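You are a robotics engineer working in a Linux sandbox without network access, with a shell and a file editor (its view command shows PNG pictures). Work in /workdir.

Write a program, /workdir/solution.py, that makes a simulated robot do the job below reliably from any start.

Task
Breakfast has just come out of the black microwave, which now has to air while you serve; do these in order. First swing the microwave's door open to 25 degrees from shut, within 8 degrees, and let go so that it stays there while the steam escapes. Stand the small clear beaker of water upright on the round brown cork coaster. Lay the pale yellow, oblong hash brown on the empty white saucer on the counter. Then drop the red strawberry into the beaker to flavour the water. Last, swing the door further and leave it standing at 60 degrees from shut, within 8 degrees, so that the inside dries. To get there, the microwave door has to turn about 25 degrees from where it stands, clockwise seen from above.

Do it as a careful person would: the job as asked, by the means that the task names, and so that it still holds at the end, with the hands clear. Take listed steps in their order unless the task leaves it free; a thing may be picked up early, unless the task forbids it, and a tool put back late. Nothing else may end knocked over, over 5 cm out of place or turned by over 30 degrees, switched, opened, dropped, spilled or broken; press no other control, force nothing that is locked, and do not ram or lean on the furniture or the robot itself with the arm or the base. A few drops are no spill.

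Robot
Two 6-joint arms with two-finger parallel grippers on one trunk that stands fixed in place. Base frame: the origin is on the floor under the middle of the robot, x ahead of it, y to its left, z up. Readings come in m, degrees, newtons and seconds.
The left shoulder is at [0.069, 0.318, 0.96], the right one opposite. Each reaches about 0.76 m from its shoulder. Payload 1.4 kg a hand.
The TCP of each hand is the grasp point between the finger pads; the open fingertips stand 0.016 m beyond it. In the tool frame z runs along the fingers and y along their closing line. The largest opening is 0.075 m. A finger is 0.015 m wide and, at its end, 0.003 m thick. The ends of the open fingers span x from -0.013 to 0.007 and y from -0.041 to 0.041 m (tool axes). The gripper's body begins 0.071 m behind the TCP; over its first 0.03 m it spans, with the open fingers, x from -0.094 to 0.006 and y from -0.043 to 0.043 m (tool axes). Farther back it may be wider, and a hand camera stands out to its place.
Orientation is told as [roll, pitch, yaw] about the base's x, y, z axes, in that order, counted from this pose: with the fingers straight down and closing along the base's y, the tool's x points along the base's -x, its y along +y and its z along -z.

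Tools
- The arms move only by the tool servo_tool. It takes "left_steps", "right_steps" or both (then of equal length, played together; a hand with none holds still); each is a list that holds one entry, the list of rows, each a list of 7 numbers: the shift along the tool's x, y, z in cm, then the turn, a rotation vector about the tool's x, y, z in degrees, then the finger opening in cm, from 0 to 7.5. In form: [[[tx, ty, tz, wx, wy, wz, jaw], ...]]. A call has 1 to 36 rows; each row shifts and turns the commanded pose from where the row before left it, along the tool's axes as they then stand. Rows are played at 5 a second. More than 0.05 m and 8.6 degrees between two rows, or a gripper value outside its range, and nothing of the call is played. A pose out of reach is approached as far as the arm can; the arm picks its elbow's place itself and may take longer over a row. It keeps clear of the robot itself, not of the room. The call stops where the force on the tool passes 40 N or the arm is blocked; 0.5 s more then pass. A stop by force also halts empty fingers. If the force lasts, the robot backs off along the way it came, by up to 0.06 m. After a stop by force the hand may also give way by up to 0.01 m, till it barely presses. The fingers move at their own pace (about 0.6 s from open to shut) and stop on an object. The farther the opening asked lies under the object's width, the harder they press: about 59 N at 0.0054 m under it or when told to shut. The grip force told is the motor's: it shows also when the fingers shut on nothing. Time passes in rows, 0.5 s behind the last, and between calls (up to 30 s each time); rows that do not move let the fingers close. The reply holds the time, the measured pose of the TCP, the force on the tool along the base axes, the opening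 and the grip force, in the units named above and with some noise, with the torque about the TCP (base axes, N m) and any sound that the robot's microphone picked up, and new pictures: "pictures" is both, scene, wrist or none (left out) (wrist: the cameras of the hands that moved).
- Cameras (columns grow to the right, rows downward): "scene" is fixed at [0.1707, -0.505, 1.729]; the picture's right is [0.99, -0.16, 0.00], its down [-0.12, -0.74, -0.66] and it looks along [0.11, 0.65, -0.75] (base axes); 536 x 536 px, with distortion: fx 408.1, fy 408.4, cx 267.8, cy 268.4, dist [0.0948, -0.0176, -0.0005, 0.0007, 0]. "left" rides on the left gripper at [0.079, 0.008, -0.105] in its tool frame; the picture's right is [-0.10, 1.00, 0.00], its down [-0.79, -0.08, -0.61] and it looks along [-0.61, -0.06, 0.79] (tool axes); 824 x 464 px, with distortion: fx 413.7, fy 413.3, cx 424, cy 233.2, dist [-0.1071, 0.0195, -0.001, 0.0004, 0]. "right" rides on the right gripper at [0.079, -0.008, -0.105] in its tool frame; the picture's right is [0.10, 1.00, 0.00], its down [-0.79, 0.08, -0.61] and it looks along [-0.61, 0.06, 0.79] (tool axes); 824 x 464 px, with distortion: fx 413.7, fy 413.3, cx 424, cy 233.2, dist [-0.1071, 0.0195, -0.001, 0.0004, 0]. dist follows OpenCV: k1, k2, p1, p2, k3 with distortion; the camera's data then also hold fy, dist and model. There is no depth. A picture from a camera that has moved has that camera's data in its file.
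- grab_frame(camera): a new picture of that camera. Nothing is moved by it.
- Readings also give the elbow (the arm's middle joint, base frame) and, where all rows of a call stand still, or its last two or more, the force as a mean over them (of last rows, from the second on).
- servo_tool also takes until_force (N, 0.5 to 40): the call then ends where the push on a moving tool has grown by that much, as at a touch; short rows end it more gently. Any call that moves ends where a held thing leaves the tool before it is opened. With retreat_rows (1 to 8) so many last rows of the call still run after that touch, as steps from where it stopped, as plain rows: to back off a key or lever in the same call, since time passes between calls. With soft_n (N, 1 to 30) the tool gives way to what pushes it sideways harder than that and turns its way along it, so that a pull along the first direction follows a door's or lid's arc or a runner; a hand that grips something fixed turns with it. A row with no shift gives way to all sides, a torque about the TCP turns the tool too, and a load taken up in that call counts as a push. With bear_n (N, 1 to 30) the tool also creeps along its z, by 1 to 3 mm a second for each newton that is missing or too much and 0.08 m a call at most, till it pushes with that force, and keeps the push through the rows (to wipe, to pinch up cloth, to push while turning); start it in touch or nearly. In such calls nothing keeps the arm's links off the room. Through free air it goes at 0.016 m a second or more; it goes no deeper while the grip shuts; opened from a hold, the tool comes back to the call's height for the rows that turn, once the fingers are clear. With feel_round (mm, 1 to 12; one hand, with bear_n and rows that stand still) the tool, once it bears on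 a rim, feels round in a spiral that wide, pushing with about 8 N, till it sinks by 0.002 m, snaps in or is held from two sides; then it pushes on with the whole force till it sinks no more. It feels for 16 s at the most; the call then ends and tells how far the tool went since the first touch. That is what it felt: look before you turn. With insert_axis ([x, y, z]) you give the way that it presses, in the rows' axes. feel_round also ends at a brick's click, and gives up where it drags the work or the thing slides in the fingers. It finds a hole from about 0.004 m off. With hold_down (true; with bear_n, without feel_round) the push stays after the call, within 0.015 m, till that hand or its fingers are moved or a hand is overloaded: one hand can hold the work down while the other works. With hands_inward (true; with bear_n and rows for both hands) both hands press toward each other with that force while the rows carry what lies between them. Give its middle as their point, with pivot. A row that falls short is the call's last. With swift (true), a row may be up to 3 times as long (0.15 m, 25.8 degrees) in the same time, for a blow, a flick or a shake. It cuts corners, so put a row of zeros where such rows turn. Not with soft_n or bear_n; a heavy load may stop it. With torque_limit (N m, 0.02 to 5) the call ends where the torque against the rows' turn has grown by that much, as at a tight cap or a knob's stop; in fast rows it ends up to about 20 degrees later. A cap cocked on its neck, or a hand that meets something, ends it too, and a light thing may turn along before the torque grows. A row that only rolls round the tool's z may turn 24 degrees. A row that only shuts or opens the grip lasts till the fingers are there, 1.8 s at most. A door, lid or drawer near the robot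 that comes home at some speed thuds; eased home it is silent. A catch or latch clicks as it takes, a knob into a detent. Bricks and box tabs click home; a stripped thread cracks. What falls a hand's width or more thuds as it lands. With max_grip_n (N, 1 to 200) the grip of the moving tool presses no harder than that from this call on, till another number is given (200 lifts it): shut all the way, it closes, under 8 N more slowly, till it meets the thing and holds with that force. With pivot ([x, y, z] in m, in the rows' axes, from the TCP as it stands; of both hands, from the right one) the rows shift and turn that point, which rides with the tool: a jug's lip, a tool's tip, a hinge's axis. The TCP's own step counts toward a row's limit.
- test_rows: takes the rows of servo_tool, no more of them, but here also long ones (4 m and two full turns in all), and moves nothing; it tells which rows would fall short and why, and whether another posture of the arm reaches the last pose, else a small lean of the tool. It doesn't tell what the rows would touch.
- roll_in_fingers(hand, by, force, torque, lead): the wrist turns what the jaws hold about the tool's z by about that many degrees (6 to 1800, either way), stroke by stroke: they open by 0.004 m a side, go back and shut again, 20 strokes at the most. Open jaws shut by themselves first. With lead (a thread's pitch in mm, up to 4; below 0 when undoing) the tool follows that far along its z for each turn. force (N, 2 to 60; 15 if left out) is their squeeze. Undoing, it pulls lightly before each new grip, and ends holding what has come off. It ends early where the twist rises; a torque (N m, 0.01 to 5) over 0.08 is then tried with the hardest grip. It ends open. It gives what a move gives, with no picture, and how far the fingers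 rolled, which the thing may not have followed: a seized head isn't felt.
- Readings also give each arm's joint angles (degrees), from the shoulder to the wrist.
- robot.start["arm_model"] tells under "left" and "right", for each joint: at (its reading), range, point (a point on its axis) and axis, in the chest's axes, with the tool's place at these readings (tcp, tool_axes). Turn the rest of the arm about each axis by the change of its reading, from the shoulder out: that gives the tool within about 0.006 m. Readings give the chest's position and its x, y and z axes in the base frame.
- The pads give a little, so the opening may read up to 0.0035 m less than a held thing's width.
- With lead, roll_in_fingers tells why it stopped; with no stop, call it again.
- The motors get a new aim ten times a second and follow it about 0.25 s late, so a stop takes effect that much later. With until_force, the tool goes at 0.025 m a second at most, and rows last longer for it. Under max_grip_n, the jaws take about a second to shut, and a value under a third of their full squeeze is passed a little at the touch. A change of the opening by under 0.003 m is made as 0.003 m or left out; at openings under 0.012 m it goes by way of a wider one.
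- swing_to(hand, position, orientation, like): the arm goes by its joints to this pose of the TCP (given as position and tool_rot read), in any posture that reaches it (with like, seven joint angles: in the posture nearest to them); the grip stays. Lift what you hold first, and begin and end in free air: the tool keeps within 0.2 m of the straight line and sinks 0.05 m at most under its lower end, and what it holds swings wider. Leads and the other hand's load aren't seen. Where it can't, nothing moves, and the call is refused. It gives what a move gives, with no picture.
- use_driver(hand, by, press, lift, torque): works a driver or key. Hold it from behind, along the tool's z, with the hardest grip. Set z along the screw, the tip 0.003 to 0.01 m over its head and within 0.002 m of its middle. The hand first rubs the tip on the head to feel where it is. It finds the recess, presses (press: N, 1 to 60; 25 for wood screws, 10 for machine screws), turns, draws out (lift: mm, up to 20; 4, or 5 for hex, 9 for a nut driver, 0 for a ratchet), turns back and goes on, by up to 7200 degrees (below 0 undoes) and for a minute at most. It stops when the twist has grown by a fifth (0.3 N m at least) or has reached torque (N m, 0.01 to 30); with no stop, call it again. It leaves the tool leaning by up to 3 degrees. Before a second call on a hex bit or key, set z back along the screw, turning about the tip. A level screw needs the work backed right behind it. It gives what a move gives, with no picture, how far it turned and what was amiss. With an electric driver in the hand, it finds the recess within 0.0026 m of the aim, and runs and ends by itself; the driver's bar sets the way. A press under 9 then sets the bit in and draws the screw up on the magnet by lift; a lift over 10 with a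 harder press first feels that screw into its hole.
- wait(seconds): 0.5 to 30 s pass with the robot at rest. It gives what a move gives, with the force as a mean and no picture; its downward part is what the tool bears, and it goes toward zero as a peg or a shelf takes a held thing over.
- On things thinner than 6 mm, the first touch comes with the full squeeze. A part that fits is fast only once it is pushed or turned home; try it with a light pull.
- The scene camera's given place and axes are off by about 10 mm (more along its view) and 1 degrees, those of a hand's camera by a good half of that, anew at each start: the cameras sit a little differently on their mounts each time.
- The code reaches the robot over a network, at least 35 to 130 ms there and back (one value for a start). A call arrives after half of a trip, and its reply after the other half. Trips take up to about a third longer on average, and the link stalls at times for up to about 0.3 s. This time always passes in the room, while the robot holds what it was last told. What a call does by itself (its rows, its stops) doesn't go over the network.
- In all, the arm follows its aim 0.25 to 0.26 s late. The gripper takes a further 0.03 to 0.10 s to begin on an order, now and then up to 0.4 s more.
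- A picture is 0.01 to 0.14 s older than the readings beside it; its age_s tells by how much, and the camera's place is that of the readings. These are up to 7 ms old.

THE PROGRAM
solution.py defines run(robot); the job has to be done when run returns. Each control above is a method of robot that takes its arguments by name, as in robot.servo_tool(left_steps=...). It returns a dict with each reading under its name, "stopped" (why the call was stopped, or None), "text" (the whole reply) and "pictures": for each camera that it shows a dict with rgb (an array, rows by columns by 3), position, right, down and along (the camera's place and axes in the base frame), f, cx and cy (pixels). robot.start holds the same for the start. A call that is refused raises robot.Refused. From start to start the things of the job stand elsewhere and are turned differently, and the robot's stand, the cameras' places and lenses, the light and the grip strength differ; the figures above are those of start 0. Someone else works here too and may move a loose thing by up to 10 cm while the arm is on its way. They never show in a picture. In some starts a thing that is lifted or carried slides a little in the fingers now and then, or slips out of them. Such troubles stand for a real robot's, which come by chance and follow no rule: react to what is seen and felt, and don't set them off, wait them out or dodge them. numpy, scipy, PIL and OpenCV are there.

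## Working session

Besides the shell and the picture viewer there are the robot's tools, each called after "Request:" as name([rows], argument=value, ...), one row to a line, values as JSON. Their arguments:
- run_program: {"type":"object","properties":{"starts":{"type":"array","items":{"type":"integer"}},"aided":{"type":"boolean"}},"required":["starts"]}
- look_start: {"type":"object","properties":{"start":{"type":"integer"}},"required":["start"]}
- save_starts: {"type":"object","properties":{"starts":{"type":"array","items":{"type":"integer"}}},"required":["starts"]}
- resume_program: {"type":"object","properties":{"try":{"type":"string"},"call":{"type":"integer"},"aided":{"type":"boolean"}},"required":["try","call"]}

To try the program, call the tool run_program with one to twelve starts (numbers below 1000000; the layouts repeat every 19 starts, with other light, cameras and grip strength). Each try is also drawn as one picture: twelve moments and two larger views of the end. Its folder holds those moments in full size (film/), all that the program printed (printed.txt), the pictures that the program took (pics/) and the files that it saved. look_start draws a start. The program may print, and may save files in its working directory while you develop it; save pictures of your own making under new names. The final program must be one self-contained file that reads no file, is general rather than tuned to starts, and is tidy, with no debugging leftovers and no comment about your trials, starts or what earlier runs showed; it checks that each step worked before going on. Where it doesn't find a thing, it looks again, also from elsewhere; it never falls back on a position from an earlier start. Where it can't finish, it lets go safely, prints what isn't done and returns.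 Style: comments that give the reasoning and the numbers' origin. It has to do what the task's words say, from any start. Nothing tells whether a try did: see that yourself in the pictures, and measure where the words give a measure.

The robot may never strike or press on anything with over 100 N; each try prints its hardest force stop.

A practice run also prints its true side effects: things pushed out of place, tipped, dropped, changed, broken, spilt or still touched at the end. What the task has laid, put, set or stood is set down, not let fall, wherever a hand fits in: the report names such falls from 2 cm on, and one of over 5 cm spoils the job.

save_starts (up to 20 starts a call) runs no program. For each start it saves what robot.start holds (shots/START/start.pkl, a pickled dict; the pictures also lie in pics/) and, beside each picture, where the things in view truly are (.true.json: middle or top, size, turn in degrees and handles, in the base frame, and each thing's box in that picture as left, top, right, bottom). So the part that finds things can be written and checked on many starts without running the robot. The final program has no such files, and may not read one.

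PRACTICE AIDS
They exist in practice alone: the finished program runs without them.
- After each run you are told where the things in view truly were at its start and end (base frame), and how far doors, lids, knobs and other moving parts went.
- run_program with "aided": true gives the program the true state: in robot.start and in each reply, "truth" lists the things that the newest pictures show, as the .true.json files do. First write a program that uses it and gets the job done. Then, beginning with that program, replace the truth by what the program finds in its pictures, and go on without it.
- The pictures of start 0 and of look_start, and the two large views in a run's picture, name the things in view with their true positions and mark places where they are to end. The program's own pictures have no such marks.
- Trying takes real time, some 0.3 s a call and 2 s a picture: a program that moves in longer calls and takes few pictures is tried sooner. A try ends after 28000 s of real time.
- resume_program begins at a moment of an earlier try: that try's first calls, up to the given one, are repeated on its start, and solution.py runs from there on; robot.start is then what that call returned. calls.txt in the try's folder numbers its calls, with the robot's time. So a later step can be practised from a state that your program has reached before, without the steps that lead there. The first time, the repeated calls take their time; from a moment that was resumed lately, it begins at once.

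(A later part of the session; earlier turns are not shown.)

Request:
run_program(starts=[5,6,11,14,15,16,17,18], aided=true)

```text
start 5: the program ran to its end; ended at 242 s after 127 calls; force stops 0; side effects: none; picture: runs/010_start5/film.png
truly, at the start (base frame, m): microwave door middle [0.493, 0.676, 1.006], turned to 0.0 degrees (shut 0.0, open 100.0); water beaker middle [0.382, -0.134, 0.89], turned -27.0 degrees; cork coaster middle [0.36, 0.11, 0.853], turned 87.0 degrees; hash brown middle [0.473, 0.182, 0.858], turned -92.0 degrees; side saucer middle [0.384, 0.389, 0.863], turned -91.0 degrees; strawberry middle [0.367, 0.19, 0.865], turned -15.0 degrees; microwave start button middle [0.477, 0.404, 0.901], slid to -0.0 (shut 0.0, open 0.002); microwave stop button middle [0.477, 0.449, 0.901], slid to -0.0 (shut 0.0, open 0.002); microwave time dial middle [0.468, 0.427, 1.012], turned to 0.0 degrees (shut 0.0, open 330.0); funnel middle [0.6, -0.223, 0.97], turned -90.0 degrees; stone coaster middle [0.556, 0.117, 0.888], turned -90.0 degrees; stone coaster middle [0.556, 0.117, 0.877], turned -90.0 degrees; stone coaster middle [0.557, 0.115, 0.899], turned -90.0 degrees; stone coaster middle [0.556, 0.115, 0.91], turned -90.0 degrees; saucer middle [0.618, 0.27, 0.863], turned -80.0 degrees; stone coaster middle [0.557, 0.114, 0.866], turned -90.0 degrees
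truly, at the end (base frame, m): microwave door middle [0.322, 0.757, 1.006], turned to 59.0 degrees (shut 0.0, open 100.0); water beaker middle [0.362, 0.111, 0.896], turned -27.0 degrees; cork coaster middle [0.36, 0.11, 0.853], turned 86.0 degrees; hash brown middle [0.383, 0.388, 0.872], turned 9.0 degrees; side saucer middle [0.384, 0.389, 0.863], turned -91.0 degrees; strawberry middle [0.357, 0.116, 0.904], turned -11.0 degrees; toothpick canister middle [0.385, 0.915, 0.925], turned -90.0 degrees; funnel middle [0.6, -0.223, 0.97], turned -90.0 degrees; kettle lid middle [-0.225, 0.45, 1.06], turned -90.0 degrees; stove kettle middle [-0.237, 0.44, 1.034], turned -140.0 degrees
truly, parts that move: microwave door turns from 0 (shut) to 100 (open) degrees: 0 at the start, 0 to 59 on the way, 59 at the end; microwave start button slides from 0 (shut) to 2 (open) mm: -0 at the start, -0 to -0 on the way, -0 at the end; microwave stop button slides from 0 (shut) to 2 (open) mm: -0 at the start, -0 to -0 on the way, -0 at the end; microwave time dial turns from 0 (shut) to 330 (open) degrees: 0 at the start, 0 to 0 on the way, 0 at the end; microwave turntable turns from 0 (shut) to 90 (open) degrees: 0 at the start, 0 to 0 on the way, 0 at the end

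start 6: the program ran to its end; ended at 564 s after 332 calls; force stops 0; side effects: water beaker tipped; spilled 89 ml or g; something was spilt; picture: runs/010_start6/film.png
truly, at the start (base frame, m): microwave door middle [0.493, 0.626, 1.006], turned to 0.0 degrees (shut 0.0, open 100.0); water beaker middle [0.465, -0.097, 0.89], turned -16.0 degrees; cork coaster middle [0.419, 0.064, 0.853], turned -53.0 degrees; hash brown middle [0.534, 0.091, 0.858], turned 81.0 degrees; side saucer middle [0.399, 0.257, 0.863], turned -129.0 degrees; strawberry middle [0.546, -0.034, 0.865], turned 123.0 degrees; microwave start button middle [0.477, 0.355, 0.901], slid to -0.0 (shut 0.0, open 0.002); microwave stop button middle [0.477, 0.399, 0.901], slid to -0.0 (shut 0.0, open 0.002); microwave time dial middle [0.468, 0.377, 1.012], turned to 0.0 degrees (shut 0.0, open 330.0); funnel middle [0.668, -0.273, 0.97], turned -90.0 degrees; stone coaster middle [0.624, 0.067, 0.888], turned -90.0 degrees; stone coaster middle [0.624, 0.067, 0.877], turned -90.0 degrees; stone coaster middle [0.624, 0.065, 0.91], turned -90.0 degrees; stone coaster middle [0.625, 0.065, 0.899], turned -90.0 degrees; stone coaster middle [0.625, 0.064, 0.866], turned -90.0 degrees; stone coaster middle [0.627, 0.064, 0.855], turned -90.0 degrees
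truly, at the end (base frame, m): microwave door middle [0.412, 0.638, 1.006], turned to 24.5 degrees (shut 0.0, open 100.0); water beaker middle [0.442, 0.045, 0.883], turned 41.0 degrees; cork coaster middle [0.417, 0.066, 0.853], turned -54.0 degrees; hash brown middle [0.399, 0.256, 0.872], turned -5.0 degrees; side saucer middle [0.399, 0.257, 0.863], turned -129.0 degrees; strawberry middle [0.539, -0.025, 0.865], turned 129.0 degrees; microwave time dial middle [0.468, 0.377, 1.012], turned to 0.0 degrees (shut 0.0, open 330.0); microwave start button middle [0.477, 0.355, 0.901], slid to -0.0 (shut 0.0, open 0.002); microwave stop button middle [0.477, 0.399, 0.901], slid to -0.0 (shut 0.0, open 0.002); stone coaster middle [0.624, 0.065, 0.91], turned -90.0 degrees; stone coaster middle [0.625, 0.065, 0.899], turned -90.0 degrees; stone coaster middle [0.624, 0.067, 0.888], turned -90.0 degrees; stone coaster middle [0.624, 0.067, 0.877], turned -90.0 degrees; stone coaster middle [0.625, 0.064, 0.866], turned -90.0 degrees; stone coaster middle [0.627, 0.064, 0.855], turned -90.0 degrees; serving board middle [0.745, -0.024, 0.987], turned -90.0 degrees
truly, parts that move: microwave door turns from 0 (shut) to 100 (open) degrees: 0 at the start, 0 to 24.6 on the way, 24.5 at the end; microwave start button slides from 0 (shut) to 2 (open) mm: -0 at the start, -0 to -0 on the way, -0 at the end; microwave stop button slides from 0 (shut) to 2 (open) mm: -0 at the start, -0 to -0 on the way, -0 at the end; microwave time dial turns from 0 (shut) to 330 (open) degrees: 0 at the start, 0 to 0 on the way, 0 at the end; microwave turntable turns from 0 (shut) to 90 (open) degrees: 0 at the start, 0 to 0 on the way, 0 at the end; front right burner knob turns from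 0 (shut) to 160 (open) degrees: 0 at the start, 0 to 0 on the way, 0 at the end
Trouble: the beaker is not under the hand
Trouble: the strawberry has been moved
Trouble: the beaker is nowhere to be seen
Trouble: the beaker is nowhere to be seen
Trouble: the beaker is nowhere to be seen
Trouble: the beaker is nowhere to be seen
Not done: the strawberry in the beaker, the door at 60 degrees

start 11: the program ran to its end; ended at 247 s after 127 calls; force stops 0; side effects: none; picture: runs/010_start11/film.png
truly, at the start (base frame, m): microwave door middle [0.443, 0.676, 1.006], turned to 0.0 degrees (shut 0.0, open 100.0); water beaker middle [0.38, -0.07, 0.89], turned 35.0 degrees; cork coaster middle [0.398, 0.116, 0.853], turned -27.0 degrees; hash brown middle [0.48, 0.245, 0.858], turned -49.0 degrees; side saucer middle [0.352, 0.41, 0.863], turned -56.0 degrees; strawberry middle [0.546, 0.009, 0.865], turned -151.0 degrees; funnel middle [0.62, -0.223, 0.97], turned -90.0 degrees; microwave stop button middle [0.427, 0.449, 0.901], slid to -0.0 (shut 0.0, open 0.002); microwave start button middle [0.427, 0.404, 0.901], slid to -0.0 (shut 0.0, open 0.002); microwave time dial middle [0.418, 0.427, 1.012], turned to 0.0 degrees (shut 0.0, open 330.0); toothpick canister middle [0.335, 0.915, 0.925], turned -90.0 degrees; serving board middle [0.698, -0.134, 0.97], turned -90.0 degrees; serving board middle [0.698, -0.102, 0.963], turned -90.0 degrees; board rack middle [0.698, -0.054, 0.915], turned -90.0 degrees; serving board middle [0.698, -0.07, 0.985], turned -90.0 degrees; serving board middle [0.698, -0.038, 0.968], turned -90.0 degrees
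truly, at the end (base frame, m): microwave door middle [0.27, 0.76, 1.006], turned to 60.2 degrees (shut 0.0, open 100.0); water beaker middle [0.397, 0.116, 0.896], turned 35.0 degrees; cork coaster middle [0.398, 0.116, 0.853], turned -27.0 degrees; hash brown middle [0.352, 0.409, 0.873], turned 12.0 degrees; side saucer middle [0.352, 0.41, 0.863], turned -56.0 degrees; strawberry middle [0.397, 0.124, 0.913], turned -153.0 degrees; kettle lid middle [-0.275, 0.45, 1.06], turned -90.0 degrees; stove kettle middle [-0.287, 0.44, 1.034], turned -140.0 degrees; funnel middle [0.62, -0.223, 0.97], turned -90.0 degrees; toothpick canister middle [0.335, 0.915, 0.925], turned -90.0 degrees; frying pan middle [-0.362, 0.72, 0.963], turned -15.0 degrees
truly, parts that move: microwave door turns from 0 (shut) to 100 (open) degrees: 0 at the start, 0 to 60.2 on the way, 60.2 at the end; microwave stop button slides from 0 (shut) to 2 (open) mm: -0 at the start, -0 to -0 on the way, -0 at the end; microwave start button slides from 0 (shut) to 2 (open) mm: -0 at the start, -0 to -0 on the way, -0 at the end; microwave time dial turns from 0 (shut) to 330 (open) degrees: 0 at the start, 0 to 0 on the way, 0 at the end; microwave turntable turns from 0 (shut) to 90 (open) degrees: 0 at the start, 0 to 0 on the way, 0 at the end

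start 14: the program ran to its end; ended at 271 s after 136 calls; force stops 0; side effects: strawberry broken; picture: runs/010_start14/film.png
truly, at the start (base frame, m): microwave door middle [0.493, 0.626, 1.006], turned to 0.0 degrees (shut 0.0, open 100.0); water beaker middle [0.38, -0.186, 0.89], turned 94.0 degrees; cork coaster middle [0.367, 0.107, 0.853], turned -169.0 degrees; hash brown middle [0.481, 0.18, 0.858], turned -90.0 degrees; side saucer middle [0.374, 0.292, 0.863], turned -2.0 degrees; strawberry middle [0.447, 0.011, 0.865], turned 123.0 degrees; microwave start button middle [0.477, 0.355, 0.901], slid to -0.0 (shut 0.0, open 0.002); microwave stop button middle [0.477, 0.399, 0.901], slid to -0.0 (shut 0.0, open 0.002); microwave time dial middle [0.468, 0.377, 1.012], turned to 0.0 degrees (shut 0.0, open 330.0); funnel middle [0.599, -0.273, 0.97], turned -90.0 degrees; saucer middle [0.616, 0.22, 0.863], turned -80.0 degrees; stone coaster middle [0.554, 0.067, 0.888], turned -90.0 degrees; stone coaster middle [0.554, 0.067, 0.877], turned -90.0 degrees; stone coaster middle [0.555, 0.065, 0.899], turned -90.0 degrees; stone coaster middle [0.554, 0.065, 0.91], turned -90.0 degrees; stone coaster middle [0.555, 0.064, 0.866], turned -90.0 degrees
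truly, at the end (base frame, m): microwave door middle [0.32, 0.71, 1.006], turned to 60.2 degrees (shut 0.0, open 100.0); water beaker middle [0.369, 0.109, 0.896], turned 93.0 degrees; cork coaster middle [0.367, 0.107, 0.853], turned -169.0 degrees; hash brown middle [0.372, 0.294, 0.873], turned 151.0 degrees; side saucer middle [0.374, 0.292, 0.863], turned -2.0 degrees; strawberry middle [0.378, 0.113, 0.904], turned 121.0 degrees; toothpick canister middle [0.385, 0.865, 0.925], turned -90.0 degrees; funnel middle [0.599, -0.273, 0.97], turned -90.0 degrees; kettle lid middle [-0.225, 0.4, 1.06], turned -90.0 degrees; stove kettle middle [-0.237, 0.39, 1.034], turned -140.0 degrees
truly, parts that move: microwave door turns from 0 (shut) to 100 (open) degrees: 0 at the start, 0 to 60.2 on the way, 60.2 at the end; microwave start button slides from 0 (shut) to 2 (open) mm: -0 at the start, -0 to -0 on the way, -0 at the end; microwave stop button slides from 0 (shut) to 2 (open) mm: -0 at the start, -0 to -0 on the way, -0 at the end; microwave time dial turns from 0 (shut) to 330 (open) degrees: 0 at the start, 0 to 0 on the way, 0 at the end; microwave turntable turns from 0 (shut) to 90 (open) degrees: 0 at the start, 0 to 0 on the way, 0 at the end

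start 15: the program ran to its end; ended at 258 s after 132 calls; force stops 0; side effects: none; picture: runs/010_start15/film.png
truly, at the start (base frame, m): microwave door middle [0.493, 0.626, 1.006], turned to 0.0 degrees (shut 0.0, open 100.0); water beaker middle [0.431, -0.173, 0.89], turned -89.0 degrees; cork coaster middle [0.368, 0.168, 0.853], turned -167.0 degrees; hash brown middle [0.466, 0.195, 0.858], turned -101.0 degrees; side saucer middle [0.396, 0.345, 0.863], turned -142.0 degrees; strawberry middle [0.375, -0.045, 0.865], turned 174.0 degrees; microwave start button middle [0.477, 0.355, 0.901], slid to -0.0 (shut 0.0, open 0.002); microwave stop button middle [0.477, 0.399, 0.901], slid to -0.0 (shut 0.0, open 0.002); microwave time dial middle [0.468, 0.377, 1.012], turned to 0.0 degrees (shut 0.0, open 330.0); funnel middle [0.599, -0.273, 0.97], turned -90.0 degrees; saucer middle [0.616, 0.22, 0.863], turned -80.0 degrees; stone coaster middle [0.555, 0.067, 0.888], turned -90.0 degrees; stone coaster middle [0.555, 0.067, 0.877], turned -90.0 degrees; stone coaster middle [0.556, 0.065, 0.899], turned -90.0 degrees; stone coaster middle [0.555, 0.065, 0.91], turned -90.0 degrees; stone coaster middle [0.556, 0.064, 0.866], turned -90.0 degrees
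truly, at the end (base frame, m): microwave door middle [0.32, 0.71, 1.006], turned to 60.2 degrees (shut 0.0, open 100.0); water beaker middle [0.367, 0.169, 0.896], turned -89.0 degrees; cork coaster middle [0.368, 0.168, 0.853], turned -167.0 degrees; hash brown middle [0.399, 0.342, 0.872], turned -51.0 degrees; side saucer middle [0.396, 0.345, 0.863], turned -142.0 degrees; strawberry middle [0.372, 0.172, 0.904], turned 162.0 degrees; toothpick canister middle [0.385, 0.865, 0.925], turned -90.0 degrees; funnel middle [0.599, -0.273, 0.97], turned -90.0 degrees; kettle lid middle [-0.225, 0.4, 1.06], turned -90.0 degrees; stove kettle middle [-0.237, 0.39, 1.034], turned -140.0 degrees
truly, parts that move: microwave door turns from 0 (shut) to 100 (open) degrees: 0 at the start, 0 to 60.2 on the way, 60.2 at the end; microwave start button slides from 0 (shut) to 2 (open) mm: -0 at the start, -0 to -0 on the way, -0 at the end; microwave stop button slides from 0 (shut) to 2 (open) mm: -0 at the start, -0 to -0 on the way, -0 at the end; microwave time dial turns from 0 (shut) to 330 (open) degrees: 0 at the start, 0 to 0 on the way, 0 at the end; microwave turntable turns from 0 (shut) to 90 (open) degrees: 0 at the start, 0 to 0 on the way, 0 at the end

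start 16: the program ran to its end; ended at 246 s after 150 calls; force stops 0; side effects: coffee dripper tipped; coffee dripper was pushed out of place; picture: runs/010_start16/film.png
truly, at the start (base frame, m): microwave door middle [0.443, 0.626, 1.006], turned to 0.0 degrees (shut 0.0, open 100.0); water beaker middle [0.41, -0.052, 0.89], turned 53.0 degrees; cork coaster middle [0.308, 0.123, 0.853], turned -86.0 degrees; hash brown middle [0.41, 0.172, 0.858], turned -8.0 degrees; side saucer middle [0.37, 0.303, 0.863], turned 96.0 degrees; strawberry middle [0.338, 0.015, 0.865], turned 82.0 degrees; funnel middle [0.548, -0.273, 0.97], turned -90.0 degrees; microwave time dial middle [0.418, 0.377, 1.012], turned to 0.0 degrees (shut 0.0, open 330.0); microwave stop button middle [0.427, 0.399, 0.901], slid to -0.0 (shut 0.0, open 0.002); microwave start button middle [0.427, 0.355, 0.901], slid to -0.0 (shut 0.0, open 0.002); serving board middle [0.626, -0.184, 0.97], turned -90.0 degrees; serving board middle [0.626, -0.152, 0.963], turned -90.0 degrees; board rack middle [0.626, -0.104, 0.915], turned -90.0 degrees; serving board middle [0.626, -0.12, 0.985], turned -90.0 degrees; toothpick canister middle [0.335, 0.865, 0.925], turned -90.0 degrees; serving board middle [0.626, -0.088, 0.968], turned -90.0 degrees
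truly, at the end (base frame, m): microwave door middle [0.364, 0.637, 1.006], turned to 24.1 degrees (shut 0.0, open 100.0); water beaker middle [0.306, 0.123, 0.896], turned 52.0 degrees; cork coaster middle [0.308, 0.123, 0.853], turned -86.0 degrees; hash brown middle [0.386, 0.217, 0.858], turned 8.0 degrees; side saucer middle [0.37, 0.303, 0.863], turned 96.0 degrees; strawberry middle [0.338, 0.015, 0.865], turned 82.0 degrees; microwave start button middle [0.427, 0.355, 0.901], slid to -0.0 (shut 0.0, open 0.002); microwave time dial middle [0.418, 0.377, 1.012], turned to 0.0 degrees (shut 0.0, open 330.0); microwave stop button middle [0.427, 0.399, 0.901], slid to -0.0 (shut 0.0, open 0.002); saucer middle [0.566, 0.22, 0.863], turned -80.0 degrees; stone coaster middle [0.504, 0.065, 0.91], turned -90.0 degrees; stone coaster middle [0.505, 0.065, 0.899], turned -90.0 degrees; stone coaster middle [0.504, 0.067, 0.888], turned -90.0 degrees; stone coaster middle [0.504, 0.067, 0.877], turned -90.0 degrees; stone coaster middle [0.505, 0.064, 0.866], turned -90.0 degrees; stone coaster middle [0.507, 0.064, 0.855], turned -90.0 degrees
truly, parts that move: microwave door turns from 0 (shut) to 100 (open) degrees: 0 at the start, 0 to 24.1 on the way, 24.1 at the end; microwave time dial turns from 0 (shut) to 330 (open) degrees: 0 at the start, 0 to 0 on the way, 0 at the end; microwave stop button slides from 0 (shut) to 2 (open) mm: -0 at the start, -0 to -0 on the way, -0 at the end; microwave start button slides from 0 (shut) to 2 (open) mm: -0 at the start, -0 to -0 on the way, -0 at the end; microwave turntable turns from 0 (shut) to 90 (open) degrees: 0 at the start, 0 to 0 on the way, 0 at the end
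Trouble: the hash brown has been moved
Trouble: the fingers did not close on the hash brown
Trouble: the hash brown has been moved
Trouble: the left arm was stopped: stopped in row 15 (left hand): the held thing left the tool; the commanded pose is now the measured one
Trouble: the hash brown has been moved
Trouble: no hand can take the hash brown
Not done: the hash brown on the saucer, the strawberry in the beaker, the door at 60 degrees

start 17: the program ran to its end; ended at 265 s after 145 calls; force stops 0; side effects: none; picture: runs/010_start17/film.png
truly, at the start (base frame, m): microwave door middle [0.493, 0.676, 1.006], turned to 0.0 degrees (shut 0.0, open 100.0); water beaker middle [0.468, -0.108, 0.89], turned -140.0 degrees; cork coaster middle [0.373, 0.129, 0.853], turned -93.0 degrees; hash brown middle [0.492, 0.23, 0.858], turned -90.0 degrees; side saucer middle [0.368, 0.268, 0.863], turned -178.0 degrees; strawberry middle [0.472, 0.037, 0.865], turned 149.0 degrees; funnel middle [0.61, -0.223, 0.97], turned -90.0 degrees; serving board middle [0.687, -0.134, 0.97], turned -90.0 degrees; toothpick canister middle [0.385, 0.915, 0.925], turned -90.0 degrees; board rack middle [0.687, -0.054, 0.915], turned -90.0 degrees; microwave stop button middle [0.477, 0.449, 0.901], slid to -0.0 (shut 0.0, open 0.002); serving board middle [0.687, -0.07, 0.985], turned -90.0 degrees; serving board middle [0.687, -0.038, 0.968], turned -90.0 degrees; microwave time dial middle [0.468, 0.427, 1.012], turned to 0.0 degrees (shut 0.0, open 330.0); microwave start button middle [0.477, 0.404, 0.901], slid to -0.0 (shut 0.0, open 0.002); serving board middle [0.687, -0.006, 0.961], turned -90.0 degrees
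truly, at the end (base frame, m): microwave door middle [0.321, 0.758, 1.006], turned to 59.3 degrees (shut 0.0, open 100.0); water beaker middle [0.37, 0.13, 0.896], turned -139.0 degrees; cork coaster middle [0.373, 0.129, 0.853], turned -93.0 degrees; hash brown middle [0.369, 0.266, 0.872], turned -88.0 degrees; side saucer middle [0.368, 0.268, 0.863], turned -178.0 degrees; strawberry middle [0.372, 0.135, 0.913], turned 174.0 degrees; toothpick canister middle [0.385, 0.915, 0.925], turned -90.0 degrees; utensil holder middle [0.433, -0.498, 1.237], turned -90.0 degrees; funnel middle [0.61, -0.223, 0.97], turned -90.0 degrees; kettle lid middle [-0.225, 0.45, 1.06], turned -90.0 degrees; stove kettle middle [-0.237, 0.44, 1.034], turned -140.0 degrees
truly, parts that move: microwave door turns from 0 (shut) to 100 (open) degrees: 0 at the start, 0 to 59.3 on the way, 59.3 at the end; microwave stop button slides from 0 (shut) to 2 (open) mm: -0 at the start, -0 to -0 on the way, -0 at the end; microwave time dial turns from 0 (shut) to 330 (open) degrees: 0 at the start, 0 to 0 on the way, 0 at the end; microwave start button slides from 0 (shut) to 2 (open) mm: -0 at the start, -0 to -0 on the way, -0 at the end; microwave turntable turns from 0 (shut) to 90 (open) degrees: 0 at the start, 0 to 0 on the way, 0 at the end

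start 18: the program ran to its end; ended at 303 s after 161 calls; force stops 0; side effects: none; picture: runs/010_start18/film.png
truly, at the start (base frame, m): microwave door middle [0.493, 0.676, 1.006], turned to 0.0 degrees (shut 0.0, open 100.0); water beaker middle [0.432, -0.07, 0.89], turned -71.0 degrees; cork coaster middle [0.376, 0.151, 0.853], turned -97.0 degrees; hash brown middle [0.483, 0.23, 0.858], turned -90.0 degrees; side saucer middle [0.41, 0.374, 0.863], turned 60.0 degrees; strawberry middle [0.36, 0.018, 0.865], turned -11.0 degrees; funnel middle [0.6, -0.223, 0.97], turned -90.0 degrees; serving board middle [0.678, -0.134, 0.97], turned -90.0 degrees; serving board middle [0.678, -0.102, 0.963], turned -90.0 degrees; board rack middle [0.678, -0.054, 0.915], turned -90.0 degrees; microwave stop button middle [0.477, 0.449, 0.901], slid to -0.0 (shut 0.0, open 0.002); serving board middle [0.678, -0.07, 0.985], turned -90.0 degrees; toothpick canister middle [0.385, 0.915, 0.925], turned -90.0 degrees; serving board middle [0.678, -0.038, 0.968], turned -90.0 degrees; microwave start button middle [0.477, 0.404, 0.901], slid to -0.0 (shut 0.0, open 0.002); microwave time dial middle [0.468, 0.427, 1.012], turned to 0.0 degrees (shut 0.0, open 330.0)
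truly, at the end (base frame, m): microwave door middle [0.32, 0.76, 1.006], turned to 59.9 degrees (shut 0.0, open 100.0); water beaker middle [0.375, 0.15, 0.896], turned -71.0 degrees; cork coaster middle [0.376, 0.151, 0.853], turned -97.0 degrees; hash brown middle [0.409, 0.374, 0.873], turned 20.0 degrees; side saucer middle [0.41, 0.374, 0.863], turned 60.0 degrees; strawberry middle [0.37, 0.148, 0.904], turned -11.0 degrees; toothpick canister middle [0.385, 0.915, 0.925], turned -90.0 degrees; funnel middle [0.6, -0.223, 0.97], turned -90.0 degrees; kettle lid middle [-0.225, 0.45, 1.06], turned -90.0 degrees; stove kettle middle [-0.237, 0.44, 1.034], turned -140.0 degrees
truly, parts that move: microwave door turns from 0 (shut) to 100 (open) degrees: 0 at the start, 0 to 59.9 on the way, 59.9 at the end; microwave stop button slides from 0 (shut) to 2 (open) mm: -0 at the start, -0 to -0 on the way, -0 at the end; microwave start button slides from 0 (shut) to 2 (open) mm: -0 at the start, -0 to -0 on the way, -0 at the end; microwave time dial turns from 0 (shut) to 330 (open) degrees: 0 at the start, 0 to 0 on the way, 0 at the end; microwave turntable turns from 0 (shut) to 90 (open) degrees: 0 at the start, 0 to 0 on the way, 0 at the end
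Trouble: the left arm was stopped: stopped in row 11 (left hand): the held thing left the tool; the commanded pose is now the measured one
```

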